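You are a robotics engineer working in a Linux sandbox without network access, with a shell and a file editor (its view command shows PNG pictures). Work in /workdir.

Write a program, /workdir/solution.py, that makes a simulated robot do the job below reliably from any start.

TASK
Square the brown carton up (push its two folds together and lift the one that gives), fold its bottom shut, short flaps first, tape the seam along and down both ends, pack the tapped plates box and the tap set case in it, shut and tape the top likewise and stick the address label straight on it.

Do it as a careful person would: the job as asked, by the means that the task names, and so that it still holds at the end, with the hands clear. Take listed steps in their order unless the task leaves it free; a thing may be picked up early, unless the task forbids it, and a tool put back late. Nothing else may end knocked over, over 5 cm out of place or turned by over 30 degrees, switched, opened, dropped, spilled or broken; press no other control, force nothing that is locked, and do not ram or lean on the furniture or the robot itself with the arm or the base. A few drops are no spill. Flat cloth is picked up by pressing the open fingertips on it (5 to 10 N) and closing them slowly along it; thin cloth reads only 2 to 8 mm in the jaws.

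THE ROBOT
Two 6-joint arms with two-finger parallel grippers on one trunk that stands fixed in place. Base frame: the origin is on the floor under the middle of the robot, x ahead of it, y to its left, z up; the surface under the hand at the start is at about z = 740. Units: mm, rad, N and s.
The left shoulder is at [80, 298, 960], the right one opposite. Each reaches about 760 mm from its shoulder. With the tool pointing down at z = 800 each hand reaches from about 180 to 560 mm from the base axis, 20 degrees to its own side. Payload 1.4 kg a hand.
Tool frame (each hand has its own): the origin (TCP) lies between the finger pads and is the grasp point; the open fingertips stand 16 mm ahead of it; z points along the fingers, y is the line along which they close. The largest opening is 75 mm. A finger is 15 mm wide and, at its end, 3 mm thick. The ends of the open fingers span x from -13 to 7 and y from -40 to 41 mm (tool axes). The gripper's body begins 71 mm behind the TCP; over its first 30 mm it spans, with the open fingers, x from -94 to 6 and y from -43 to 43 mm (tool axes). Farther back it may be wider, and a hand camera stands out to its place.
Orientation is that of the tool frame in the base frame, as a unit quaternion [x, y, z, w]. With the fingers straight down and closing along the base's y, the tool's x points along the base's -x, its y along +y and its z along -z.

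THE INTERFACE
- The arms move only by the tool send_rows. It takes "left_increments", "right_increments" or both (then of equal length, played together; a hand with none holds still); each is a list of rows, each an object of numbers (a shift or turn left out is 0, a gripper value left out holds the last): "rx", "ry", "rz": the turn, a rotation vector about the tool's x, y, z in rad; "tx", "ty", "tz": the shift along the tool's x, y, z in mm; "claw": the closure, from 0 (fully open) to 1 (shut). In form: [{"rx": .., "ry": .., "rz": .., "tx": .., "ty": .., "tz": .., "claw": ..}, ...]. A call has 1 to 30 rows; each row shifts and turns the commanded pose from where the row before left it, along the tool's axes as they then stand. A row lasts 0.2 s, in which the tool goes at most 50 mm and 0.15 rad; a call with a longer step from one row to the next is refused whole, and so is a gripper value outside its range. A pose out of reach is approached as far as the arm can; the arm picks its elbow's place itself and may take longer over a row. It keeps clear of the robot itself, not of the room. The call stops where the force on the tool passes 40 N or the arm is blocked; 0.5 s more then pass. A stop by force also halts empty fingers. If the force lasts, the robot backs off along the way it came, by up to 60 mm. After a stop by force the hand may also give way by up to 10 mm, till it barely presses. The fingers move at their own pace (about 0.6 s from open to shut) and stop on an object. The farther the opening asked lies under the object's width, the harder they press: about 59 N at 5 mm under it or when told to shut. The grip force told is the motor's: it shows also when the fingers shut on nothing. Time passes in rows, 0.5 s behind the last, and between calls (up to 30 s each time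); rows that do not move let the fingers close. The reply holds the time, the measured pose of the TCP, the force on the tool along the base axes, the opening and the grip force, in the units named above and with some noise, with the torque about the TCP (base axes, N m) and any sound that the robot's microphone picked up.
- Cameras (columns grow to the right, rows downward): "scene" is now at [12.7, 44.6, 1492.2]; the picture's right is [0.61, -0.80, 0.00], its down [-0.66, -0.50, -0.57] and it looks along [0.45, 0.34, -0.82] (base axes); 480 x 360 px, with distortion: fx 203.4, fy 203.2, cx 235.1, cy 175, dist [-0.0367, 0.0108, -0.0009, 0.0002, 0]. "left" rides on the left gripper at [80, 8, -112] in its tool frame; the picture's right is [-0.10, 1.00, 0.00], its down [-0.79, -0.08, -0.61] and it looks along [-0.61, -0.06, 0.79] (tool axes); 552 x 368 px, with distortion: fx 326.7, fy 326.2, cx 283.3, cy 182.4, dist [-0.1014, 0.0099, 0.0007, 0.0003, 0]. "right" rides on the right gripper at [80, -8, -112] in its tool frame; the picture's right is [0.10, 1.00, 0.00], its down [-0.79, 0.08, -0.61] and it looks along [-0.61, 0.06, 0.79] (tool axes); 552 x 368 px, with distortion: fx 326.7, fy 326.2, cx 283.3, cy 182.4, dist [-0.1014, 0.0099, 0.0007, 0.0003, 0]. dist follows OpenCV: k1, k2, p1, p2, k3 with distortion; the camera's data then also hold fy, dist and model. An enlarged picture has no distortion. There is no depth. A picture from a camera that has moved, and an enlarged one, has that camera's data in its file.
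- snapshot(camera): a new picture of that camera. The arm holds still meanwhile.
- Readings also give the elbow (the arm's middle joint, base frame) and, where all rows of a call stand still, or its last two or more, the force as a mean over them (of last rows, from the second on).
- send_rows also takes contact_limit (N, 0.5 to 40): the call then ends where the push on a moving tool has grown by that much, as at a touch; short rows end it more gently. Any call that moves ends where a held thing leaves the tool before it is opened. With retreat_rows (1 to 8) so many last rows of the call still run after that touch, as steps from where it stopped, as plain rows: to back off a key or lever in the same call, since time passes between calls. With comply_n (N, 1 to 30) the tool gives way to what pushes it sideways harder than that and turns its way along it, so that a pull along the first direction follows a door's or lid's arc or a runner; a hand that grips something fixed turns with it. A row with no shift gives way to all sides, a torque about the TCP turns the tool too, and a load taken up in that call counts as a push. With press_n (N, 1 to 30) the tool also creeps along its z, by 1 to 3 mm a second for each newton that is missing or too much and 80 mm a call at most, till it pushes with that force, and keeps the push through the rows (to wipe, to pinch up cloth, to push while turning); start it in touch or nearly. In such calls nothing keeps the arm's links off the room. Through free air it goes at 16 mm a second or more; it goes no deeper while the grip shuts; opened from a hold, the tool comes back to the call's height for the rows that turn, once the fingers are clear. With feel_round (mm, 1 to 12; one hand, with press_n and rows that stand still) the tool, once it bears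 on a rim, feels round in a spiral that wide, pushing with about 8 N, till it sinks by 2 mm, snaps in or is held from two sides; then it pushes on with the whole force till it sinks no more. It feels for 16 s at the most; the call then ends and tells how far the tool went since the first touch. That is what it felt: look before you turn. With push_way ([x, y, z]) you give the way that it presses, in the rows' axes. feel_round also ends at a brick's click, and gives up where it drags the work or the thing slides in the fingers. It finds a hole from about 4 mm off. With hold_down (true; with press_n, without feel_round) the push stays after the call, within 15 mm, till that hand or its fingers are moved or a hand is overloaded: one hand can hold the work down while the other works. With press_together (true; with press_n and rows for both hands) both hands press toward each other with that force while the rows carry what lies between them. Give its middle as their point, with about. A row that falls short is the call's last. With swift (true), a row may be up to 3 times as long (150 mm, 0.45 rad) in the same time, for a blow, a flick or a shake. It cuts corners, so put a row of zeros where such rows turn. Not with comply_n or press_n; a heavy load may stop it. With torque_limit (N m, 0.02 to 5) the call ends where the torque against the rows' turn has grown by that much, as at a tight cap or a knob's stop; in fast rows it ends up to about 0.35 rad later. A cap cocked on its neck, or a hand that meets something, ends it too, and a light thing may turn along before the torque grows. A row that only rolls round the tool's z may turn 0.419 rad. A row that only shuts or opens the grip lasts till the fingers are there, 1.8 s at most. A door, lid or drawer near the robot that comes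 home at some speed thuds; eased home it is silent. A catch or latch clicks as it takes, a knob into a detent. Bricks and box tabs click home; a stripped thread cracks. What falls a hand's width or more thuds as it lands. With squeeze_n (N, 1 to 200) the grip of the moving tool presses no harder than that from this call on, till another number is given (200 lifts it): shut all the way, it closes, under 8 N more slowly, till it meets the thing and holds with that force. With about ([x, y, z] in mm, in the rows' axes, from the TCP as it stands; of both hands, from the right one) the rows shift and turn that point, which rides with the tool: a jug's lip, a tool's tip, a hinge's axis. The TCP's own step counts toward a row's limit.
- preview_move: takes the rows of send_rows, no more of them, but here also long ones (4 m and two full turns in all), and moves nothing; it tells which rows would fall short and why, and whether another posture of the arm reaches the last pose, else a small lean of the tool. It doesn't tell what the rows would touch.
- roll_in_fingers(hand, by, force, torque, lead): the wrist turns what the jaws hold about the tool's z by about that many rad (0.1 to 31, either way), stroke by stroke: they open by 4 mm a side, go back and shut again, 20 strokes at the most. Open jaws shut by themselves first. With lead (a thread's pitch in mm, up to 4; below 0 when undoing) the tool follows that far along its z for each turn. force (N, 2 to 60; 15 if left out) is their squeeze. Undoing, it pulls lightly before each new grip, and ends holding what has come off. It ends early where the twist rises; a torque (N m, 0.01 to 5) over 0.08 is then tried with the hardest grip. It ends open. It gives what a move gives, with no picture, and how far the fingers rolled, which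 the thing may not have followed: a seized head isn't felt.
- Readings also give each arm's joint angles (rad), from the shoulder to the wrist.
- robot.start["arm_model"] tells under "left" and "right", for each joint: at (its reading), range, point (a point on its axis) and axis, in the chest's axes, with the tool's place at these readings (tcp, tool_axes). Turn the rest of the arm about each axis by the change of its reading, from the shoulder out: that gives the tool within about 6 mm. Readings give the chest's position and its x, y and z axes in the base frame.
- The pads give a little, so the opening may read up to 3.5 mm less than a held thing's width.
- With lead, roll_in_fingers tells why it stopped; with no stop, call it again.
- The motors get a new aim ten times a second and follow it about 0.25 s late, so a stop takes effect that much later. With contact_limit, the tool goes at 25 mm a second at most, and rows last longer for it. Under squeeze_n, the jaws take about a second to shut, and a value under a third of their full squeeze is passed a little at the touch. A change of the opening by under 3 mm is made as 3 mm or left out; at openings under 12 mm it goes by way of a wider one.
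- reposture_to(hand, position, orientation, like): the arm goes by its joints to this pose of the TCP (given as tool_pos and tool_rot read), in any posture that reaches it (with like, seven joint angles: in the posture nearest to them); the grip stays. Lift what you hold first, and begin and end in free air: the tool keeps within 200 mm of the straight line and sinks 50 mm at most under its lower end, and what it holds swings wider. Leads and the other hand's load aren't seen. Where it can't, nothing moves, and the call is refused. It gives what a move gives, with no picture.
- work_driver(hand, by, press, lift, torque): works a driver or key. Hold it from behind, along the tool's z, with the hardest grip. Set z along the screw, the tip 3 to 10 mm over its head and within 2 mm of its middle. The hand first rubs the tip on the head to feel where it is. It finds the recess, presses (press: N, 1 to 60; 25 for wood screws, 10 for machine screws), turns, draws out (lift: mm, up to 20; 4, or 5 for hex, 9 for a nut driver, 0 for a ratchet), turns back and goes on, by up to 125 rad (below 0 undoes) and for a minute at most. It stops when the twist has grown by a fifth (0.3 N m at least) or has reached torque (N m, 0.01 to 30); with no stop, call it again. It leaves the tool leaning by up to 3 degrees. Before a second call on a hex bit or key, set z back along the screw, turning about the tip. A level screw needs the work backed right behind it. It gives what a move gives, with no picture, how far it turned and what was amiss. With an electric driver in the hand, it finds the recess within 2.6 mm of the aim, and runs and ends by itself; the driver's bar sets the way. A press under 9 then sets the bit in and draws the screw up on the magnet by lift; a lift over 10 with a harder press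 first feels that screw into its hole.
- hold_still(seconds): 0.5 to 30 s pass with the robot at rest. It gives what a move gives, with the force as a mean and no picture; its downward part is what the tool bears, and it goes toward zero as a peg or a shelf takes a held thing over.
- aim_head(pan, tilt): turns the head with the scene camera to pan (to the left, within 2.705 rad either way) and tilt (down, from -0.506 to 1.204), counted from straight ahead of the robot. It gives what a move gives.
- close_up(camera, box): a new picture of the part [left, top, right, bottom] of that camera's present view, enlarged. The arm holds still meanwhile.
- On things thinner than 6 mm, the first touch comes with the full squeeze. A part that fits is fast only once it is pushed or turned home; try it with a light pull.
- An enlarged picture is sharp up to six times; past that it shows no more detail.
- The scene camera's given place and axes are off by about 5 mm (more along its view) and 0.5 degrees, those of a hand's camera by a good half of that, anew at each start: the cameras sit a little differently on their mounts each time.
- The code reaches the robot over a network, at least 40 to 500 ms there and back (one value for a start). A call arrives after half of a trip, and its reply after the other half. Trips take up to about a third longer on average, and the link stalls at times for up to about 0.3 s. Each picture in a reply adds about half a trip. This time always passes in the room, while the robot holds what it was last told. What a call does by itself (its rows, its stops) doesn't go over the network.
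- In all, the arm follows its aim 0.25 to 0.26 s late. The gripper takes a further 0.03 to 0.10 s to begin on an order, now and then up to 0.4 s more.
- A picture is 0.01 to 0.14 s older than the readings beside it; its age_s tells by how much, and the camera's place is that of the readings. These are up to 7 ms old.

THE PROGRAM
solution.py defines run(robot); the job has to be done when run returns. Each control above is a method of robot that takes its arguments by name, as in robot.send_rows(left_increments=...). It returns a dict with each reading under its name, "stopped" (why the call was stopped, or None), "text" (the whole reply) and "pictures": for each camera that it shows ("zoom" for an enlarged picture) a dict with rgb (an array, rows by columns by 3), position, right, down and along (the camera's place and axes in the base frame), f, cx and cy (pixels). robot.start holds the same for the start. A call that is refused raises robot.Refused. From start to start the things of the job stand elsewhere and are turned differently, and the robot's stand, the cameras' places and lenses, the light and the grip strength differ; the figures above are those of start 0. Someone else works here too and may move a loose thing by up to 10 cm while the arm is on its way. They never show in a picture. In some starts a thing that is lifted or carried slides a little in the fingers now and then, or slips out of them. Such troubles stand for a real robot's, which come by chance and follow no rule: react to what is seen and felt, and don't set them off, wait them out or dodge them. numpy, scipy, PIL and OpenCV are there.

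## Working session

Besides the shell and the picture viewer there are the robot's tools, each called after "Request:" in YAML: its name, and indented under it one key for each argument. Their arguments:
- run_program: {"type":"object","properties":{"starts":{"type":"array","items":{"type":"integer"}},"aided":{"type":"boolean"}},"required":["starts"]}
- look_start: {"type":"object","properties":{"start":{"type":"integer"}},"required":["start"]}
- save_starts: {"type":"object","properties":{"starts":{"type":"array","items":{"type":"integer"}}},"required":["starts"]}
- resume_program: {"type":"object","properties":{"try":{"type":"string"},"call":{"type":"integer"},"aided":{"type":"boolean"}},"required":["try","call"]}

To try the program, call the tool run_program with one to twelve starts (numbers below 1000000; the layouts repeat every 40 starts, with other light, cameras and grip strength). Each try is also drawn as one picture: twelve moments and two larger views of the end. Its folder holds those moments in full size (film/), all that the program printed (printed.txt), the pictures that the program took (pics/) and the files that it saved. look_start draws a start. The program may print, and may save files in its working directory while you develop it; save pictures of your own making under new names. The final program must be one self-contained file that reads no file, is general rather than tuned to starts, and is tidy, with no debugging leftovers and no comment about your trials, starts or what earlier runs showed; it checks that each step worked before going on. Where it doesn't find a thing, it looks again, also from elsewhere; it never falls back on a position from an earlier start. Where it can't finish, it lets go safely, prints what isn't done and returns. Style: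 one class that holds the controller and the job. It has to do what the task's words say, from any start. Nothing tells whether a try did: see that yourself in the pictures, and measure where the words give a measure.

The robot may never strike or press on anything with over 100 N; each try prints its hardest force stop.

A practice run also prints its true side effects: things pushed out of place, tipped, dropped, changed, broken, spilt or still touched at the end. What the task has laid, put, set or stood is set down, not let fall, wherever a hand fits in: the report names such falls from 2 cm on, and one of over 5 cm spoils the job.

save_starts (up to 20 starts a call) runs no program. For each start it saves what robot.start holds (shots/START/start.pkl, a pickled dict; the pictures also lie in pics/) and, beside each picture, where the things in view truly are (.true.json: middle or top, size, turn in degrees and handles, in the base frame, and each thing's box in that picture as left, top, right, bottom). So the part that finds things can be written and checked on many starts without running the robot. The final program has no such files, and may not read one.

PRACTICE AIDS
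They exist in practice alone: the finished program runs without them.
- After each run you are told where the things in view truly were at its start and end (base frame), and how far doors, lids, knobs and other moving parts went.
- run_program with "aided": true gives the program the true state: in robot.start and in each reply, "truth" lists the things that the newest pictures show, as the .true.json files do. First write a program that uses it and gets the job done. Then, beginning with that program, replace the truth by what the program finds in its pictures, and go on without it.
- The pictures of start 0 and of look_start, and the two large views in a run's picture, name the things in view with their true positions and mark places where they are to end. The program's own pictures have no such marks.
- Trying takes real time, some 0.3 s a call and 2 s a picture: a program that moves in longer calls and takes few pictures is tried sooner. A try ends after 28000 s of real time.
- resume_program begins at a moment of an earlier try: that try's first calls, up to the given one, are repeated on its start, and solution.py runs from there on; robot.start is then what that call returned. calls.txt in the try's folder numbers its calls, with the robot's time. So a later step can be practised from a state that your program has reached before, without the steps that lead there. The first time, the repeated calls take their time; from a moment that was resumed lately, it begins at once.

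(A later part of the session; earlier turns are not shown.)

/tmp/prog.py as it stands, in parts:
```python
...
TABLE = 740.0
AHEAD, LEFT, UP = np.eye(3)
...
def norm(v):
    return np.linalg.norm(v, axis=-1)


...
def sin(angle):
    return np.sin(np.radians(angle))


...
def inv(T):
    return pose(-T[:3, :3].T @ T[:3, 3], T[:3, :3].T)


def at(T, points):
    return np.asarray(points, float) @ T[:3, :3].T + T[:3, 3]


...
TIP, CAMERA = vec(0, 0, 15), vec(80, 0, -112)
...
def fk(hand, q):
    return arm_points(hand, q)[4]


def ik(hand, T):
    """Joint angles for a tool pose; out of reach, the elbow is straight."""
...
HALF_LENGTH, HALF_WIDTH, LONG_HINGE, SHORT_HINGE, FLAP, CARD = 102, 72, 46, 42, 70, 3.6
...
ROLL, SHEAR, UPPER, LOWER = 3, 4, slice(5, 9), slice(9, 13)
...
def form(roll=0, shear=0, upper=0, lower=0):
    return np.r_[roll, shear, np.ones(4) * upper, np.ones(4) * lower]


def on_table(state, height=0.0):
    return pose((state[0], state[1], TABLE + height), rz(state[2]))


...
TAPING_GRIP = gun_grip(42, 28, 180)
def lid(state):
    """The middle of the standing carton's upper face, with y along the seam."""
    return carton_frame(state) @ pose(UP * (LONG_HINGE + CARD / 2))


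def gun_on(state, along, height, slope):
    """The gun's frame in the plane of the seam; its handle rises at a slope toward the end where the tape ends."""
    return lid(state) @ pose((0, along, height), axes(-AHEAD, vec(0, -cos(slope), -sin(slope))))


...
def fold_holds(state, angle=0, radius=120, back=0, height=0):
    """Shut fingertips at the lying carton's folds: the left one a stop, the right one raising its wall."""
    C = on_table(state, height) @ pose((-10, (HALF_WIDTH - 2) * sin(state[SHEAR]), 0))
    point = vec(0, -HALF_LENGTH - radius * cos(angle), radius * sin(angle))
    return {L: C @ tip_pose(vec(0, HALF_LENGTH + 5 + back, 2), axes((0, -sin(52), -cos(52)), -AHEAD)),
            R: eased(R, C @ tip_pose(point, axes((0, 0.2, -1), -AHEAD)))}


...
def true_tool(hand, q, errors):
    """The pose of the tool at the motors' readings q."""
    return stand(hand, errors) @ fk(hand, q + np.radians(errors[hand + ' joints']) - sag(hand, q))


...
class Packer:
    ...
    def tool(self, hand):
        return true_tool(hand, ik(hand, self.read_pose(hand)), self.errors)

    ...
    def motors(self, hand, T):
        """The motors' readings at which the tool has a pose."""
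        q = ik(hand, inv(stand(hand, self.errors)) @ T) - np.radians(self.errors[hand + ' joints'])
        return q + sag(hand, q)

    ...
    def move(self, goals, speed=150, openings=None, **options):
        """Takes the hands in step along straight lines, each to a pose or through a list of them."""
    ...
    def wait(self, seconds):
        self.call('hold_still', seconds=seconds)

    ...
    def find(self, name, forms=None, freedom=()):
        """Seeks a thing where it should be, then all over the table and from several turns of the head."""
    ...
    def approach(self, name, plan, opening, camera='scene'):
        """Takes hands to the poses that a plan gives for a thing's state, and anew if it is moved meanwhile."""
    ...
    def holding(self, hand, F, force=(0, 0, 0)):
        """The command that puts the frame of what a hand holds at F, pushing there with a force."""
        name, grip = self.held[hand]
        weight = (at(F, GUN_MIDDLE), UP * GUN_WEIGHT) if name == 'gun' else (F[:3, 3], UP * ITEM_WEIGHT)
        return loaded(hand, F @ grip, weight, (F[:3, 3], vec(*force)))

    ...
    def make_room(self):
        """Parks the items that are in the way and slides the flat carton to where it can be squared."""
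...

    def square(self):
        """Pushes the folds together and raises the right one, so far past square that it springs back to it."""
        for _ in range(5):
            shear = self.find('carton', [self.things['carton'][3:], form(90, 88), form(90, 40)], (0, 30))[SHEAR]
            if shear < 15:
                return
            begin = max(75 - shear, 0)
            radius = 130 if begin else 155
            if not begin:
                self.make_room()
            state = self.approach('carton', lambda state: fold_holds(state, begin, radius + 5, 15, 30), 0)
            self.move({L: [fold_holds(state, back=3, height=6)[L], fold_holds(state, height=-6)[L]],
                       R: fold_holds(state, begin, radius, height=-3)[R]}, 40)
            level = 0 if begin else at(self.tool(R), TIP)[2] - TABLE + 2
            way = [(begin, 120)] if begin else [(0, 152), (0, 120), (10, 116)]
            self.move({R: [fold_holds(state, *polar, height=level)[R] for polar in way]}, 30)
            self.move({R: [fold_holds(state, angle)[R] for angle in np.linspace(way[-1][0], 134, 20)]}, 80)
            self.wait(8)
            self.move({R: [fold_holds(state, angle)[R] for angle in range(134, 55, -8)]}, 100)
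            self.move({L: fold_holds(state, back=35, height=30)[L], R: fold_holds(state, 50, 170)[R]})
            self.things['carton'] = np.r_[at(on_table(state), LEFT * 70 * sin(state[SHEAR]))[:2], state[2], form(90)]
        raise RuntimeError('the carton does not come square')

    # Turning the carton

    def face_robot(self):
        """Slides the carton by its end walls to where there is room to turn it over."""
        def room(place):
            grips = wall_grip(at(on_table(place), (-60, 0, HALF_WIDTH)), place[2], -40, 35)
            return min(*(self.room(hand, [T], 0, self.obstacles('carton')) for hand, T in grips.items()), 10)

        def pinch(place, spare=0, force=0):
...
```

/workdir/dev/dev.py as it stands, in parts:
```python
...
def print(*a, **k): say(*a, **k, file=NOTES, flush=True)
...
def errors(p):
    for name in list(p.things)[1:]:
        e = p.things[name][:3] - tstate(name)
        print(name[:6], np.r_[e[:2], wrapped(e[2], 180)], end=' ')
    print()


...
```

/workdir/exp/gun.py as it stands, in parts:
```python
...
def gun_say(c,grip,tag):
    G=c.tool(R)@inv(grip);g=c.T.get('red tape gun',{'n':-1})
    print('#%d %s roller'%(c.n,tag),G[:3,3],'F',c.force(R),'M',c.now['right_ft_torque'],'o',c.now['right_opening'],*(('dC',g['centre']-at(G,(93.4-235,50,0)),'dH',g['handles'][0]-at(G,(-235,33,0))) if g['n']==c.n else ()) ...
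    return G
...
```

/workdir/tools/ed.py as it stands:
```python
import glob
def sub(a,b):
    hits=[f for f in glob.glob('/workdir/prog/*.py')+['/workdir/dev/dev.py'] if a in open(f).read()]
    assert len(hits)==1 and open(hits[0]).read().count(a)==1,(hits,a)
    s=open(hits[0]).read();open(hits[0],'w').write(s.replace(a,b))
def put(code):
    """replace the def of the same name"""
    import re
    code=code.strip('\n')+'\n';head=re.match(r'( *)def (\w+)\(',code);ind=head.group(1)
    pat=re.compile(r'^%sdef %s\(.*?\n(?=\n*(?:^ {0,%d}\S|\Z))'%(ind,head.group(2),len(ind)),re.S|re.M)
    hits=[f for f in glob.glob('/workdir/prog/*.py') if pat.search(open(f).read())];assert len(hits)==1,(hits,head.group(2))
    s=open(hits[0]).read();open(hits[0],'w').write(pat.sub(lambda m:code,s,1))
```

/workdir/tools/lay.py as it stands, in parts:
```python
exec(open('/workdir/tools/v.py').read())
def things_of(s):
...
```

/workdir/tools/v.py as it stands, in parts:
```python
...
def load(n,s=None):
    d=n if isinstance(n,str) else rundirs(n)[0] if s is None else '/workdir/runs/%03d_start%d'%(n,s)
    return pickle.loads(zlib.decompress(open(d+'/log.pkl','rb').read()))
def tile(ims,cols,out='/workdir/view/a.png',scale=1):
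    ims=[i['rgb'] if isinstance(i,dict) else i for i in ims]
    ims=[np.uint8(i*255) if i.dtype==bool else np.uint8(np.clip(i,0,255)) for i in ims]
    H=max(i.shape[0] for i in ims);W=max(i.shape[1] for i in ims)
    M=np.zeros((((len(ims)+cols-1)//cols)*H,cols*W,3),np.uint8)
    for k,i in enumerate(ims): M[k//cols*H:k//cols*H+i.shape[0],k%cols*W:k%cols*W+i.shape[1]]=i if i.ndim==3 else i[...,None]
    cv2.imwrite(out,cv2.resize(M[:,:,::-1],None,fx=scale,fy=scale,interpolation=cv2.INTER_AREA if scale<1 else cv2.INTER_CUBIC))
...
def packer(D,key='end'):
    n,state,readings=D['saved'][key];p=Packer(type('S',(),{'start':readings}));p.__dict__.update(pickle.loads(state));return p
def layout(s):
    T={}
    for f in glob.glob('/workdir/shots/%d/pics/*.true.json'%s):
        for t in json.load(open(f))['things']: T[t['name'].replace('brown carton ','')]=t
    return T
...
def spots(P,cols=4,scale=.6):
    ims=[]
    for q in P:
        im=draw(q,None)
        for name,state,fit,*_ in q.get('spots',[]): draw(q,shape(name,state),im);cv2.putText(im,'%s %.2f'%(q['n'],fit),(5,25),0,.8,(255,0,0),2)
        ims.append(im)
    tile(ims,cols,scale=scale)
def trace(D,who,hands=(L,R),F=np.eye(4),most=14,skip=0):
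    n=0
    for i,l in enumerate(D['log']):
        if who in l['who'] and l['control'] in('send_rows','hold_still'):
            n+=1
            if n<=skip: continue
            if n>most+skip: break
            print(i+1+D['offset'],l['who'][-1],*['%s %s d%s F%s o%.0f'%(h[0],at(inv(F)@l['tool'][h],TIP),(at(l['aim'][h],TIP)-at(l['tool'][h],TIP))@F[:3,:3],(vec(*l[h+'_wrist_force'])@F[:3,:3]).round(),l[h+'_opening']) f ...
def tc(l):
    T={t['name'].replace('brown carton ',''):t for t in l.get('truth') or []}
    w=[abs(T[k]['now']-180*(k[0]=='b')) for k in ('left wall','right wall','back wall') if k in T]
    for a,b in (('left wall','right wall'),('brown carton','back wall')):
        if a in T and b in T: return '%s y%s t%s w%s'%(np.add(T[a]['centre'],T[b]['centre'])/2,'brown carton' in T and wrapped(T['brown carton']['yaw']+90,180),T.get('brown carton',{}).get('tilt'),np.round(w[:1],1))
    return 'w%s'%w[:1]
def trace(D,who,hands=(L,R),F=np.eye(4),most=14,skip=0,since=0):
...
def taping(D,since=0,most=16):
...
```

```bash
cd /workdir && cut -c1-230 runs/074_start5/notes.txt | head -12; cat > /tmp/a.py <<'E'
exec(open('/workdir/tools/v.py').read())
for s,n in ((5,193),(2,188),(4,None)):
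    D=load(74,s)
    if n is None: n=[i+1 for i,l in enumerate(D['log']) if l['control']=='hold_still' and 'square' in l['who']][0]-1
    st=[q for q in D['pics'] if q['n']<n][-1]['things']['carton'];print(s,st[:5])
    trace(D,'square',F=on_table(st),since=n-2,most=3)
    l=D['log'][n-1];print(l['stopped'],l['right_joint angles'],l['right_ft_torque'],l.get('heard'))
    for k in (n-2,n-1):
        T={t['name'].replace('brown carton ',''):t for t in D['log'][k]['truth']}
        print('  ',[(w[:5],at(inv(on_table(st)),T[w]['centre']).round().tolist(),T[w].get('now')) for w in ('brown carton','right wall','back wall','left wall') if w in T])
E
python3 /tmp/a.py
```

```text
label [-4.   0.3 -0.4] gun [-4.5  2.9 -0.5] carton [-3.6  1.7  0.3] tap se [-4.9  0.4 -0. ] tapped [-4.5  0.8  0.3] 
  #193 ['logged', 'square', 'move'] stopped in row 15 (right hand): the force on the tool passed its limit at 86 N (the readings are from after th []
  #193 square:1258 move:877 play:865 [394. -15. 804.] yaw -1 tilt 2 wall [53.4] 
Trouble: stopped in row 15 (right hand): the force on the tool passed its limit at 86 N (the readings are from after the stop); the commanded pose is now the measured one
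  there? carton scene False [ 0.6 13.2 -1.6] 0.96 pic 92
  there? carton scene False [ 1.6 13.3 -2.5] 0.96 pic 94
  there? carton scene False [ 1.4 15.  -2.6] 0.95 pic 96
  there? carton scene True [ 2.2  7.2 -3.5] 0.89 pic 98
  there? carton scene False [ 4.3 17.8 -6.4] 0.88 pic 107
  there? carton scene False [ 7.6 18.2 -7.4] 0.89 pic 109
  there? carton scene False [ 6.1  9.1 -6.2] 0.92 pic 111
  there? carton scene False [ 6.1 10.1 -6.3] 0.93 pic 113
5 [397.3 -51.5   3.   90.   86.7]
191 move l[-11 176 1] d[1 1 -5] F[0 4 6] o0 r[-10 -187 0] d[0 0 -3] F[0 -1 6] o0 [401.5 -52.5 746.5] y3.0 t0 w[2.]
192 move l[-10 176 1] d[0 1 -5] F[-1 7 6] o0 r[-12 -163 18] d[2 17 4] F[0 -7 0] o0 [401.  -46.  754.5] y3.0 t2 w[2.]
193 move l[-10 179 2] d[0 -2 -6] F[1 4 2] o0 r[-28 -106 121] d[18 157 -35] F[-1 -2 0] o0 [394. -15. 804.] y-1.0 t2 w[53.4]
stopped in row 15 (right hand): the force on the tool passed its limit at 86 N (the readings are from after the stop); the commanded pose is now the measured one [0.417, 0.583, 0.0, 1.497, 1.141, 1.646, 0.361] [-0.04, -0.01, -0.05] None
   [('brown', [5.0, 75.0, 7.0], None), ('back ', [3.0, -65.0, 22.0], 178.0), ('left ', [5.0, 105.0, 13.0], 2.0)]
   [('brown', [2.0, 77.0, 5.0], None), ('back ', [-4.0, -3.0, 123.0], 126.6), ('left ', [6.0, 138.0, 62.0], 53.4)]
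2 [379.7 -48.8   4.2  90.   90.1]
186 move l[-11 177 1] d[1 0 -5] F[0 5 7] o0 r[-8 -188 0] d[-2 1 -3] F[0 -1 8] o0 [386.5 -47.  746.5] y5.0 t0 w[2.]
187 move l[-11 176 1] d[1 1 -5] F[-1 5 5] o0 r[-10 -163 18] d[0 17 4] F[2 -5 -1] o0 [384.5 -41.  754. ] y4.0 t3 w[2.]
188 move l[-11 178 2] d[1 -1 -6] F[-1 5 3] o0 r[-22 -108 118] d[12 159 -32] F[1 -1 1] o0 [374. -11. 803.] y3.0 t1 w[53.3]
stopped in row 14 (right hand): the force on the tool passed its limit at 40 N (the readings are from after the stop); the commanded pose is now the measured one [0.429, 0.518, 0.0, 1.6, 1.04, 1.62, 0.337] [-0.02, 0.03, -0.02] None
   [('brown', [5.0, 77.0, 6.0], None), ('back ', [6.0, -62.0, 22.0], 178.0), ('left ', [5.0, 108.0, 11.0], 2.0)]
   [('brown', [-2.0, 78.0, 4.0], None), ('back ', [-4.0, -2.0, 122.0], 126.7), ('left ', [-1.0, 140.0, 62.0], 53.3)]
4 [395.5 -29.6   7.3  90.   85.7]
175 move l[-10 176 1] d[0 1 -5] F[-1 4 7] o0 r[-9 -188 1] d[-1 1 -4] F[0 0 8] o0 [396.5 -34.5 746.5] y7.0 t0 w[2.]
176 move l[-10 176 1] d[0 1 -5] F[-1 6 6] o0 r[-9 -163 19] d[-1 17 4] F[0 -7 0] o0 [396.5 -28.5 754. ] y7.0 t3 w[2.]
177 move l[-11 177 1] d[1 0 -5] F[0 8 5] o0 r[-15 33 88] d[5 18 -2] F[-2 -9 7] o0 [380.5  73.  804. ] y5.0 t4 w[135.]
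None [0.654, 0.845, 0.0, 1.185, 1.091, 1.47, 0.515] [-0.02, -0.07, -0.05] None
   [('brown', [2.0, 71.0, 6.0], None), ('back ', [1.0, -69.0, 22.0], 178.0), ('left ', [2.0, 101.0, 11.0], 2.0)]
   [('brown', [-3.0, 58.0, 9.0], None), ('back ', [-1.0, 149.0, 119.0], 45.0), ('left ', [2.0, 205.0, 71.0], 135.0)]
```

```bash
cd /workdir && sed -n 113,158p prog/20_vision.py; cat > /tmp/a.py <<'E'
exec(open('/workdir/tools/v.py').read())
D=load(74,5)
P=[q for q in D['pics'] if 193<q['n']<250 and q.get('spots') and q['spots'][0][0]=='carton']
for q in P[:16]: print(q['n'],D['log'][q['n']-1]['who'][0],[(s[1][:5],round(s[2],2)) for s in q['spots']][:1],tc(D['log'][q['n']-1]))
spots(P[:2]+P[8:10],4,.7)
E
python3 /tmp/a.py
```

```text
def find_coloured(picture, mask, solid, middle, span):
    """About where a solid, given at the origin, lies within a mask."""
    points = balls_of(solid, 25)[:, :3]
    points = np.random.default_rng(0).permutation(points)[:120]
    image = cv2.GaussianBlur(np.where(picture['hidden'], 0.5, mask), (0, 0), 2)

    def score(states, step):
        return sample(image, project(picture, spread(points, states)), 0.3).mean(-1)

    return search(score, middle, span, 20, norm(points[:, :2]).max())[0]


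def fit_outline(picture, mask, solid_of, state, freedom):
    """The state near a given one whose solid has the mask's outline; and how well they agree, up to 1."""
    pixel = norm(vec(*state[:2], TABLE) - picture['pose'][:3, 3]) / picture['focus'][0]
    unseen = np.pad(binary_dilation(picture['hidden'], iterations=2)[2:-2, 2:-2], 2, constant_values=True)
    outside = distance_transform_edt(~(mask | unseen))
    rim = np.argwhere(border(mask) & ~unseen & silhouette(picture, solid_of(state), 35))[:, ::-1]
    rim = rim[::1 + len(rim) // 300]
    free = np.flatnonzero(freedom)
    shares = np.linspace(0, 1, 4)[:, None, None, None]

    def changed(change):
        return state + np.bincount(free, change * freedom[free], len(state))

    def misfit(change):
        pixels = project(picture, corners(solid_of(changed(change))))
        depths = []
        for box in pixels:
            hull = box[cv2.convexHull(np.float32(box), returnPoints=False)[:, 0]]
            normals = (np.roll(hull, -1, 0) - hull)[:, ::-1] * (1, -1)
            depths.append(((rim @ normals.T - (hull * normals).sum(1)) / (norm(normals) + 1e-9)).max(1))
        edges = pixels[:, EDGES[:, 0]] * shares + pixels[:, EDGES[:, 1]] * (1 - shares)
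        beyond = np.maximum(sample(outside, edges, 0).ravel() - 0.5, 0)
        return np.r_[(np.min(depths, 0) + 0.5) * pixel, 0.5 * beyond * pixel, 3 * change]

    change = np.zeros(len(free))
    for loss in ('soft_l1', 'cauchy'):
        change = least_squares(misfit, change, loss=loss, f_scale=2, xtol=1e-3, ftol=1e-4, max_nfev=25).x
    solid = solid_of(changed(change))
    model = silhouette(picture, solid) & ~unseen
    spilt = mask & silhouette(picture, solid, 35) & ~binary_fill_holes(silhouette(picture, solid, 2)) & ~unseen
    outline = border(binary_fill_holes(silhouette(picture, solid))) & ~unseen
    met = (distance_transform_edt(~border(mask))[outline] * pixel < 4).sum() / max(outline.sum(), 20)
    return changed(change), (met + (model & mask).sum() / max((model | spilt).sum(), 50)) / 2
202 find [(array([388. , -51.9,  -2.7,  90. ,  67.4]), np.float64(0.96))] [393.  -53.5 768.5] y-3.0 t0 w[20.6]
205 still_there [(array([388.5, -38.7,  -4.3,  90. ,  67.4]), np.float64(0.96))] [393.5 -40.5 767.5] y-4.0 t0 w[19.9]
208 find [(array([388.4, -38.3,  -4.2,  90. ,  67.4]), np.float64(0.96))] [393.5 -40.5 767.5] y-4.0 t0 w[19.9]
211 still_there [(array([390. , -25. ,  -6.7,  90. ,  67.4]), np.float64(0.96))] [395. -27. 766.] y-6.0 t0 w[18.7]
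214 find [(array([389.9, -24.8,  -6.6,  90. ,  67.4]), np.float64(0.96))] w[]
217 still_there [(array([391.3,  -9.8,  -9.3,  90. ,  67.4]), np.float64(0.95))] [396.5 -11.5 765.5] y-9.0 t0 w[18.]
220 find [(array([391.4,  -9.5,  -9.2,  90. ,  67.4]), np.float64(0.96))] w[]
223 still_there [(array([393.6,  -2.3, -12.6,  90. ,  67.4]), np.float64(0.89))] [398.   -6.5 766. ] y-11.0 t2 w[17.3]
232 find [(array([388.1,  -1.1,  -0.8,  90. , -20.8]), np.float64(0.43))] w[]
233 find [(array([334.6,   1.7,  12.1,  90. ,   0. ]), np.float64(0.41))] w[]
234 find [(array([340.3,  15. ,  22.7,  90. ,  23.2]), np.float64(0.48))] w[]
235 find [(array([320.8,  27.4,  81.8,  90. ,  20.3]), np.float64(0.54))] w[]
236 find [(array([396.4,   3.9, -11.3,  90. ,  73.1]), np.float64(0.97))] w[]
237 find [(array([396.3,   3.9, -11.3,  90. ,  73.1]), np.float64(0.97))] w[]
238 find [(array([396.4,   3.9, -11.2,  90. ,  73.1]), np.float64(0.97))] w[]
239 find [(array([396.3,   4. , -11.2,  90. ,  73.2]), np.float64(0.97))] w[]
```

View /workdir/view/a.png

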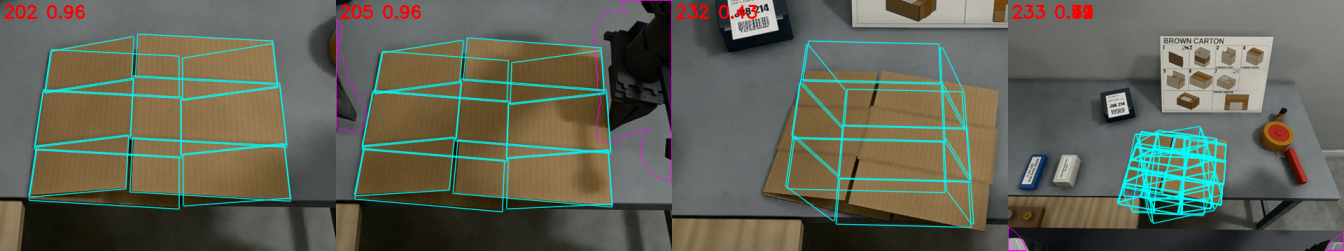

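```bash
cd /workdir && cat > /tmp/e.py <<'E'
exec(open('tools/ed.py').read())
put('''    def square(self):
        """Pushes the folds together and lifts the right one. Then pushes the wall under it so far past square
        that it springs back to it."""
        def sweep(*way, height=0, speed=80):
            self.move({R: [fold_holds(state, *polar, height=height)[R] for polar in way]}, speed)

        for _ in range(7):
            shear = self.find('carton', [self.things['carton'][3:], form(90, 88), form(90, 40)], (0, 30))[SHEAR]
            if shear < 15:
                return
            flat = shear > 78
            if flat:
                self.make_room()
            begin = 0 if flat else max(70 - shear, 4)
            state = self.approach('carton', lambda state: fold_holds(state, begin, 160, 15, 30), 0)
            self.move({L: [fold_holds(state, back=3, height=6)[L], fold_holds(state, height=-6)[L]],
                       R: fold_holds(state, begin, 155, height=-3)[R]}, 40)
            if flat:
                sweep((0, 152), (0, 120), (10, 116), height=at(self.tool(R), TIP)[2] - TABLE + 2, speed=30)
                sweep((20, 118), (30, 120), (40, 124), (50, 129), (60, 134), (68, 138), speed=40)
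                sweep((55, 140), (40, 144), (25, 160))
            else:
                sweep(*((angle, 120) for angle in np.linspace(begin, 134, 20)), speed=60)
                self.wait(8)
                sweep(*((angle, 120) for angle in range(134, 55, -8)))
            self.move({L: fold_holds(state, back=35, height=30)[L], R: fold_holds(state, 45, 175)[R]})
            after = 65 if flat else 0
            middle = at(on_table(state), LEFT * HALF_WIDTH * (sin(state[SHEAR]) - sin(after)))
            self.things['carton'] = np.r_[middle[:2], state[2], form(90, after)]
        raise RuntimeError('the carton does not come square')
''')
E
python3 /tmp/e.py
cut -c1-250 runs/074_start3/notes.txt | grep -v "^Trouble: the tape"; cat > /tmp/a.py <<'E'
exec(open('/workdir/tools/v.py').read())
D=load(74,3);last=None
for i,l in enumerate(D['log']):
    T={t['name']:t for t in l.get('truth') or []};g=T.get('red tape gun')
    if g and 15<l['right_opening']<30:
        h=at(inv(l['tool'][R]),g['handles'][0]);c=at(inv(l['tool'][R]),g['centre'])
        if last is None or norm(np.r_[h,c]-last)>7: print(i+1,l['who'][-3:],h,c,round(l['right_opening'],1),l['time_s']);last=np.r_[h,c]
for n in (148,149,410,411,412,413):
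    l=D['log'][n-1];h=L if n<200 else R;print(n,l['who'][-3:],l['tool'][h][:3,3],l[h+'_opening'],l.get('heard'),l['time_s'])
E
python3 /tmp/a.py
```

```text
label [ 2.2 -2.6 -0.1] gun [1.9 2.2 1.3] carton [ 1.7 -2.5  0. ] tap se [ 2.6 -1.3  0.4] tapped [ 1.9 -2.  -0.2] 
  #149 ['park', 'put', 'travel'] stopped in row 22 (left hand): the held thing left the tool; the commanded pose is now the measured one []
  #149 square:1251 make_room:1222 park:1190 put:1168 travel:962 play:865 [ 397.5 -189.5  746.5] yaw 7 tilt 0 wall [2.0] 
Trouble: stopped in row 22 (left hand): the held thing left the tool; the commanded pose is now the measured one
key 2 #188 [399.5 -74.  813.5] yaw -15 tilt 0 wall [88.3]  STALE 
key 3 #208 [377.5   4.5 856. ] yaw 2 tilt 90 wall [90.0]  STALE 
key 4 #218 [406. -42. 856.] yaw 56 tilt 90 wall []  STALE 
key 5 #238 [402.5 -32.5 856. ] yaw 57 tilt 90 wall [89.7] [0, 0, 0, 94] 
key 6 #275 [404.  -38.5 856. ] yaw 58 tilt 90 wall [87.3] [52, 52, 89, 94] 
  #331 tape:1502 [402.5 -40.5 856. ] yaw 58 tilt 90 wall [] [90, 90, 90, 94] STALE
  #376 tape:1502 [402.5 -41.  856. ] yaw 58 tilt 90 wall [] [90, 90, 90, 94] STALE
  #412 ['run_tape', 'stand_clear', 'travel'] stopped in row 21 (right hand): the held thing left the tool; the commanded pose is now the measured one ['heard: thud']
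  #412 tape:1499 run_tape:1495 stand_clear:971 travel:962 play:865 [362.5 -15.5 856. ] yaw 53 tilt 90 wall [87.2] [90, 90, 90, 94]
Trouble: stopped in row 21 (right hand): the held thing left the tool; the commanded pose is now the measured one
  #413 ['let_go', 'relax', 'move']  ['heard: thud, thud']
key 7 #420 [362.  -15.5 856. ] yaw 53 tilt 90 wall [] [90, 90, 90, 94] STALE 
calls 425 pics 118 cpu 38Traceback (most recent call last):
  File "/tmp/a.py", line 5, in <module>
    if g and 15<l['right_opening']<30:
                ~^^^^^^^^^^^^^^^^^
KeyError: 'right_opening'
```

```bash
cd /workdir && sed -i "s/if g and 15<l\['right_opening'\]<30/if g and 15<l.get('right_opening',0)<30/" /tmp/a.py && cat >> /tmp/a.py <<'E'
P=[q for q in D['pics'] if 'taped' in D['log'][q['n']-1]['who'] and 'find' not in D['log'][q['n']-1]['who']]
tile(P,4,scale=.8)
E
python3 /tmp/a.py
```

```text
282 ['take_gun', 'pick', 'grip'] [37.1  4.2  0.6] [-55.8  21.6  -0.1] 21.8 602.0
293 ['take_gun', 'pick', 'grip'] [-36.5  -5.2 -21.1] [ 47.3 -23.   20. ] 21.8 631.9
295 ['find', 'stand_clear', 'travel'] [-32.9  -0.  -23.7] [ 51.2 -16.   16.7] 21.8 639.1
302 ['tape', 'run_tape', 'travel'] [-29.1   4.5 -20. ] [ 53.4 -12.7  24.6] 22.1 659.7
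303 ['run_tape', 'roll', 'move'] [-28.2   0.5 -21. ] [ 54.2 -18.2  22.8] 21.8 665.7
305 ['run_tape', 'roll', 'move'] [-31.6   3.9 -21.6] [ 50.7 -12.6  21.6] 21.8 674.2
315 ['run_tape', 'roll', 'move'] [-33.7   2.1 -22.7] [ 48.4 -20.3  18.9] 22.4 712.9
319 ['run_tape', 'roll', 'move'] [-39.3   0.6 -22.7] [ 43.7 -22.4  16. ] 23.0 720.5
320 ['run_tape', 'roll', 'move'] [-33.4   5.  -19.8] [ 51.6 -12.3  19.9] 21.8 725.9
322 ['run_tape', 'stand_clear', 'travel'] [-27.7   0.3 -20.1] [ 57.6 -15.8  18.5] 21.8 734.0
324 ['tape', 'put', 'travel'] [-31.2  -4.1 -16.7] [ 53.5 -21.5  21.8] 21.8 743.4
342 ['take_gun', 'pick', 'grip'] [-37.   -5.8 -22.1] [ 47.9 -21.7  18.5] 21.8 775.7
344 ['find', 'stand_clear', 'travel'] [-33.5   0.4 -22.1] [ 49.7 -16.5  21.9] 21.8 782.9
350 ['tape', 'run_tape', 'travel'] [-32.4   4.6 -19. ] [ 49.6 -12.1  26.6] 21.8 797.9
351 ['run_tape', 'roll', 'move'] [-31.7   0.2 -20.4] [ 49.9 -18.7  24.9] 21.8 803.9
353 ['run_tape', 'roll', 'move'] [-34.8   3.1 -21.3] [ 46.9 -12.8  23.2] 21.8 812.5
363 ['run_tape', 'roll', 'move'] [-38.1   2.  -21.4] [ 44.5 -20.1  19.6] 22.4 851.2
365 ['run_tape', 'roll', 'move'] [-36.6   5.7 -19.6] [ 46.1 -11.1  22.2] 21.8 857.2
367 ['run_tape', 'stand_clear', 'travel'] [-30.3   0.4 -19.7] [ 53.1 -15.8  21.6] 21.8 867.5
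369 ['tape', 'put', 'travel'] [-34.4  -4.2 -16.5] [ 49.  -22.2  25.1] 21.8 876.7
389 ['find', 'stand_clear', 'travel'] [-31.8   0.3 -23.1] [ 52.7 -15.8  18.4] 21.8 916.3
395 ['tape', 'run_tape', 'travel'] [-35.    3.7 -21. ] [ 49.1 -11.9  20.8] 21.8 931.2
396 ['run_tape', 'roll', 'move'] [-33.8   0.6 -23.3] [ 49.4 -18.2  18.9] 21.8 937.1
405 ['run_tape', 'roll', 'move'] [-38.6   2.8 -23.6] [ 44.7 -16.2  17.3] 21.8 976.1
148 ['park', 'put', 'travel'] [234.4 493.3 842.1] 49.9 None 268.2
149 ['park', 'put', 'travel'] [352.2 421.4 823.4] 34.2 None 273.5
410 ['run_tape', 'roll', 'move'] [ 213.2   73.7 1126.6] 21.8 None 991.1
411 ['tape', 'run_tape', 'move'] [ 213.2   73.8 1126.7] 21.8 None 993.6
412 ['run_tape', 'stand_clear', 'travel'] [ 428.4 -368.5 1096.3] 0.0 thud 999.7
413 ['let_go', 'relax', 'move'] [ 428.3 -368.6 1096.2] 0.0 thud, thud 1000.8
```

View /workdir/view/a.png

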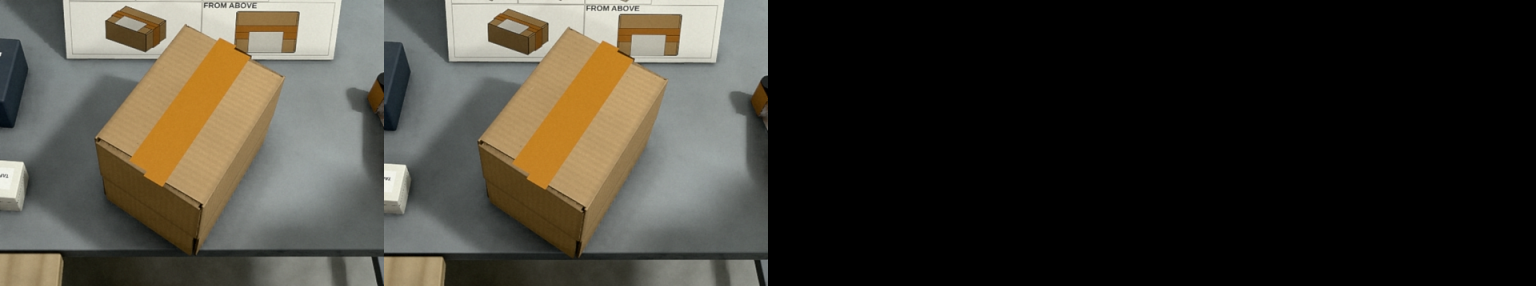

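```bash
cd /workdir && cat > /tmp/a.py <<'E'
exec(open('/workdir/tools/v.py').read())
D=load(74,3);taping(D,311,10);taping(D,360,7);taping(D,404,7)
F=lid([q for q in D['pics'] if q['n']<400][-1]['things']['carton'])
trace(D,'run_tape',(L,),F,9,since=403)
print([ (n,tc(D['log'][n-1])) for n in (411,412,413)])
E
python3 /tmp/a.py
```

```text
[407.7 -40.7  57.9]
311 roller [-1 69 14] d [-10 30 -21] F [0 0 8] handle err [0 -1 -3] rip, rip, rip [403.  -39.5 856. ] y5
312 roller [1 99 14] d [3 19 -13] F [1 1 4] handle err [-1 0 -3] rip, rip [403. -40. 856.] y58.0
313 roller [-8 79 15] d [1 12 -6] F [0 0 2] handle err [-1 1 -4] rip [403. -40. 856.] y58.0
314 roller [-26 26 16] d [1 4 8] F [0 0 -2] handle err [-1 0 -4] snap [403. -40. 856.] y58.0
315 roller [-35 -7 3] d [10 37 -49] F [1 0 11] handle err [-1 -1 -2]  [403. -40. 856.] y58.0
316 roller [-25 -17 3] d [20 63 -59] F [-1 0 11] handle err [-2 -1 -3]  [403. -40. 856.] y58.0
317 roller [-3 -23 4] d [5 68 -60] F [-1 1 12] handle err [0 -1 -3] rip [403. -40. 856.] y58.0
318 roller [30 -25 7] d [-19 67 -63] F [-3 0 13] handle err [1 -2 -1]  [403. -40. 856.] y58.0
319 roller [49 -27 5] d [-31 65 -60] F [-7 2 13] handle err [1 2 3]  [405. -37. 856.] y58.0
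320 roller [3 145 45] d [6 -1 14] F [-1 0 -5] handle err [1 2 -5] snap, rip, rip [402.5 -40.5 856. ] y5
[407.2 -43.4  57.9]
360 roller [-2 98 12] d [6 20 -13] F [0 0 4] handle err [3 2 -2] rip, rip [403.  -40.5 856. ] y5
361 roller [-10 80 13] d [3 11 -6] F [0 1 0] handle err [3 3 -2] rip [403. -41. 856.] y58.0
362 roller [-29 26 14] d [4 5 8] F [0 1 -1] handle err [3 4 -3]  [402.5 -41.  856. ] y5
363 roller [-37 -7 3] d [12 38 -51] F [1 2 11] handle err [2 2 -1]  [402.5 -41.  856. ] y5
364 roller [-26 -17 2] d [21 64 -61] F [-1 1 12] handle err [2 1 -1] snap [402.  -41.5 856. ] y5
365 roller [-1 143 44] d [10 2 16] F [-2 0 -6] handle err [3 4 -4] rip [402.  -41.5 856. ] y5
396 roller [-6 -109 -58] d [3 69 22] F [0 -6 -4] handle err [-2 1 -1]  [402.5 -42.  856. ] y5
[407.3 -44.1  58. ]
404 roller [-6 75 10] d [-5 25 -17] F [0 -1 5] handle err [1 3 0] rip, rip, rip [361.5 -16.  856. ] y5
405 roller [-4 98 9] d [8 20 -13] F [1 1 5] handle err [0 4 0]  [361.5 -16.  856. ] y5
406 roller [-15 78 10] d [8 13 -6] F [-1 1 2] handle err [0 5 -1]  [361.5 -16.  856. ] y5
407 roller [-31 27 12] d [6 3 8] F [0 1 -1] handle err [1 5 -2]  [361.5 -16.  856. ] y5
408 roller [-41 -10 1] d [16 40 -52] F [2 1 12] handle err [-1 4 -1]  [361.5 -16.  856. ] y5
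409 roller [-30 -20 1] d [25 65 -62] F [-1 1 12] handle err [0 4 0] snap [361.5 -16.5 856. ] y5
410 roller [-4 142 46] d [13 2 13] F [-1 0 -4] handle err [2 5 -2]  [361.5 -16.5 856. ] y5
403 move l[49 35 -4] d[29 17 -42] F[2 1 25] o24 [361.5 -16.  856. ] y53.0 t90 w[87.2]
404 move l[49 35 -4] d[29 16 -42] F[1 1 25] o24 [361.5 -16.  856. ] y53.0 t90 w[87.2]
405 move l[49 35 -4] d[29 17 -42] F[1 2 25] o24 [361.5 -16.  856. ] y53.0 t90 w[87.2]
406 move l[49 35 -4] d[29 17 -42] F[3 2 25] o24 [361.5 -16.  856. ] y53.0 t90 w[87.2]
407 move l[49 35 -4] d[29 17 -42] F[1 2 25] o24 [361.5 -16.  856. ] y53.0 t90 w[87.2]
408 move l[49 35 -4] d[29 17 -42] F[1 1 24] o24 [361.5 -16.  856. ] y53.0 t90 w[87.2]
409 move l[49 35 -4] d[29 17 -42] F[1 1 26] o24 [361.5 -16.5 856. ] y53.0 t90 w[87.2]
410 move l[49 35 -4] d[29 17 -42] F[1 1 25] o24 [361.5 -16.5 856. ] y53.0 t90 w[87.2]
411 move l[68 36 34] d[0 -1 -2] F[-1 1 0] o24 [362.5 -15.5 856. ] y53.0 t90 w[87.2]
[(411, '[362.5 -15.5 856. ] y53.0 t90 w[87.2]'), (412, '[362.5 -15.5 856. ] y53.0 t90 w[87.2]'), (413, '[362.5 -15.5 856. ] y53.0 t90 w[87.2]')]
```

```bash
cd /workdir && cat > /tmp/a.py <<'E'
exec(open('/workdir/tools/v.py').read())
D=load(74,3);p=packer(D,6)
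st=[q for q in D['pics'] if q['n']<305][-1]['things']['carton'];F=lid(st);print(st)
for n in range(310,317):
    l=D['log'][n-1];A=inv(F)@l['aim'][R]@inv(TAPING_GRIP);G=inv(F)@l['tool'][R]@inv(TAPING_GRIP)
    print(n,l['who'][-2:],A[:3,3],A[:3,0].round(2)*10,G[:3,3],np.degrees(l['right_joint angles']).round(),l['time_s'],[x for x in l['text'].split('\n') if 'joints allow' in x])
print({k:v for k,v in p.errors.items() if 'right' in k})
p.held[R]='gun',TAPING_GRIP
for s in ((106,12,47),(126,0,43),(126,-14,43)):
    T=p.holding(R,gun_on(st,*s));q=p.motors(R,T);print(np.degrees(q),(inv(F)@true_tool(R,ik(R,fk(R,q)),p.errors)@inv(TAPING_GRIP))[:3,3])
E
python3 /tmp/a.py; sed -n 310,316p runs/074_start3/calls.txt | cut -c1-150
```

```text
[407.7 -40.7  57.9   0.    0.   90.   90.   90.   90.    0.    0.    0.    0. ]
310 ['roll', 'move'] [-20.7  46.4  -8.1] [-0.6 -3.2 -9.5] [ 8.8 17.5 15.7] [ 48. -11.   0. 108.  17.  92. -22.] 695.2 ["right joints allow a turn about the tool's z of: [2.443, -1.745]"]
311 ['roll', 'move'] [-10.9  99.2  -6.9] [-0.3 -5.5 -8.4] [-0.9 69.  14.2] [ 73.  -9.   0. 114.  12. 122. -25.] 699.9 ["right joints allow a turn about the tool's z of: [2.443, -1.745]"]
312 ['roll', 'move'] [  3.8 118.1   1. ] [ 0.1 -7.5 -6.6] [ 0.8 99.2 13.8] [ 88.  -0.   0. 116.   1. 142. -31.] 703.8 ["right joints allow a turn about the tool's z of: [2.618, -1.571]"]
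313 ['roll', 'move'] [-6.8 91.4  8.7] [-0.3 -7.9 -6.2] [-8.  79.2 14.8] [ 87.  -1.   0. 118.   1. 142. -33.] 705.6 ["right joints allow a turn about the tool's z of: [2.618, -1.396]"]
314 ['roll', 'move'] [-24.8  30.6  24.1] [-0.8 -8.3 -5.5] [-25.9  26.3  15.7] [ 80.  -4.   0. 123.  -1. 138. -38.] 708.3 ["right joints allow a turn about the tool's z of: [2.793, -1.396]"]
315 ['roll', 'move'] [-24.7  30.6 -46. ] [-0.8 -8.3 -5.4] [-35.1  -6.8   3.4] [ 81.   2.   0. 133. -20. 144. -50.] 712.9 ["right joints allow a turn about the tool's z of: [2.793, -1.396]"]
316 ['roll', 'move'] [ -5.   46.4 -56.4] [-0.2 -7.2 -6.9] [-24.8 -16.9   2.8] [ 75.  -4.   0. 132. -17. 137. -46.] 714.6 ["right joints allow a turn about the tool's z of: [2.618, -1.396]"]
{'right base': array([-1.3, -2.9, -0.3, -0.2, -0.9, -0. ]), 'right joints': array([-0.2,  0.1,  0.1, -1.3,  0.9, -1.4]), 'right camera': array([-0.6,  0. , -4.7, -0.1,  0.1,  0.1])}
[ 83.2  -5.4 112.9   7.9 -43.8 -27.2] [ 6.8 98.8 27.5]
[ 89.1  -0.7 113.7   4.5 -50.8 -27.7] [  3.7 118.2  14.8]
[ 89.1  -0.  116.3   1.2 -50.8 -27.7] [  3.8 118.3   0.8]
310 695.2 s send_rows
311 699.9 s send_rows
312 703.8 s send_rows
313 705.6 s send_rows
314 708.3 s send_rows
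315 712.9 s send_rows
316 714.6 s send_rows
```

```bash
cd /workdir && cat > /tmp/a.py <<'E'
exec(open('/workdir/tools/v.py').read())
D=load(74,3);taping(D,303,4);taping(D,396,4)
F=lid([q for q in D['pics'] if q['n']<400][-1]['things']['carton'])
trace(D,'run_tape',(L,R),F,5,since=399)
print([(n,D['log'][n-1].get('heard')) for n in range(392,405) if D['log'][n-1].get('heard')])
D=load(74,4)
for s in [i+1 for i,l in enumerate(D['log']) if 'roll' in l['who'] and not any('roll' in m['who'] for m in D['log'][i-8:i])]: taping(D,s+3,8)
E
python3 /tmp/a.py | sed 's/handle err/h/'
```

```text
[407.7 -40.7  57.9]
303 roller [-2 -110 -57] d [-1 71 21] F [1 -7 -3] h [-2 1 -7]  [403.5 -39.  856. ] y5
304 roller [-3 -110 -9] d [1 70 21] F [-2 -4 -4] h [-2 2 -6] rip [403.5 -39.  856. ] y5
305 roller [2 -99 14] d [-12 -3 -14] F [-2 0 11] h [-1 4 -4] rip [403.5 -39.  856. ] y5
306 roller [14 -94 15] d [-25 38 -15] F [0 -1 7] h [-1 1 -4]  [403.5 -39.  856. ] y5
[407.3 -44.1  58. ]
396 roller [-5 -109 -58] d [3 69 22] F [0 -6 -4] h [-2 1 -1]  [402.5 -42.  856. ] y5
397 roller [-7 -109 -10] d [4 69 23] F [-1 -4 -5] h [-2 1 -1] rip [402.5 -42.  856. ] y5
398 roller [-21 -113 -9] d [11 11 9] F [0 -2 -4] h [0 3 -1]  [402.5 -41.5 856. ] y5
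399 roller [-23 -109 -9] d [12 53 10] F [2 -6 -3] h [-1 0 -2]  [402.5 -42.  856. ] y5
399 move l[1 62 -3] d[2 16 -17] F[2 5 23] o50 r[2 -130 177] d[10 31 6] F[2 -6 -3] o22 [402.5 -42.  856. ] y58.0 t90 w[87.2]
400 move l[2 94 46] d[-2 1 -1] F[-1 1 -1] o50 r[1 -109 171] d[11 9 12] F[1 -1 -3] o22 [364.  -15.5 856. ] y54.0 t90 w[87.2]
401 travel l[68 36 34] d[0 -2 -2] F[0 1 0] o24 r[1 -108 171] d[11 9 12] F[1 -2 -3] o22 [363. -15. 856.] y53.0 t90 w[87.2]
402 move l[51 35 -4] d[28 17 -41] F[3 1 25] o24 r[1 -108 171] d[11 9 12] F[1 -1 -3] o22 [363. -15. 856.] y53.0 t90 w[87.2]
403 move l[49 35 -4] d[29 17 -42] F[2 1 25] o24 r[13 59 195] d[-5 16 -18] F[-1 -1 4] o22 [361.5 -16.  856. ] y53.0 t90 w[87.2]
[(397, 'rip'), (403, 'rip'), (404, 'rip, rip, rip')]
[408.8 -43.7  58.8]
309 roller [0 -58 7] d [-11 2 -6] F [-1 -1 5] h [-3 -3 6] rip [407.5 -49.  856. ] y5
314 roller [-2 34 7] d [-19 13 -15] F [-1 -1 2] h [0 -1 5] rip, rip, rip, rip [407.5 -50.  856. ] y5
315 roller [-4 83 8] d [-8 17 -15] F [0 -1 2] h [1 1 3] rip, rip, rip [407. -50. 856.] y58.0
316 roller [6 125 -16] d [-2 -7 11] F [0 0 -4] h [1 2 1] rip [407. -50. 856.] y58.0
317 roller [1 109 -14] d [-8 -17 16] F [0 3 -4] h [1 5 1] rip [407. -50. 856.] y58.0
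318 roller [4 105 -14] d [-30 -47 32] F [0 6 -5] h [1 7 1]  [407. -50. 856.] y58.0
319 roller [5 105 -58] d [-31 -47 29] F [-1 6 -4] h [1 5 2] rip, rip [407.5 -50.  856. ] y5
320 roller [7 108 -60] d [-14 -33 19] F [0 4 -3] h [1 5 2] snap [407.5 -50.  856. ] y5
[405.2 -37.   57. ]
504 roller [1 -57 6] d [-13 3 -6] F [0 -2 6] h [-3 -3 6] rip [406.5 -42.  787. ] y5
509 roller [1 31 6] d [-22 15 -14] F [0 -1 3] h [-1 -2 5] rip, rip, rip, rip [406.5 -42.  787. ] y5
510 roller [-2 80 7] d [-9 19 -13] F [0 -1 2] h [0 0 4] rip, rip, rip [406.5 -42.  787. ] y5
511 roller [8 125 -20] d [-4 -7 13] F [0 -1 -4] h [1 3 1] rip [406.5 -42.  787. ] y5
512 roller [3 108 -18] d [-9 -17 18] F [-1 1 -5] h [0 4 1]  [406.5 -42.  787. ] y5
513 roller [5 103 -17] d [-32 -47 34] F [-1 8 -3] h [0 6 1] rip [406.5 -42.  787. ] y5
514 roller [6 103 -61] d [-34 -48 34] F [0 6 -2] h [0 5 2] rip, rip, snap, rip [406.5 -42.  787. ] y5
515 roller [9 107 -62] d [-17 -33 22] F [0 5 -4] h [1 4 2] snap [406.5 -42.  787. ] y5
```

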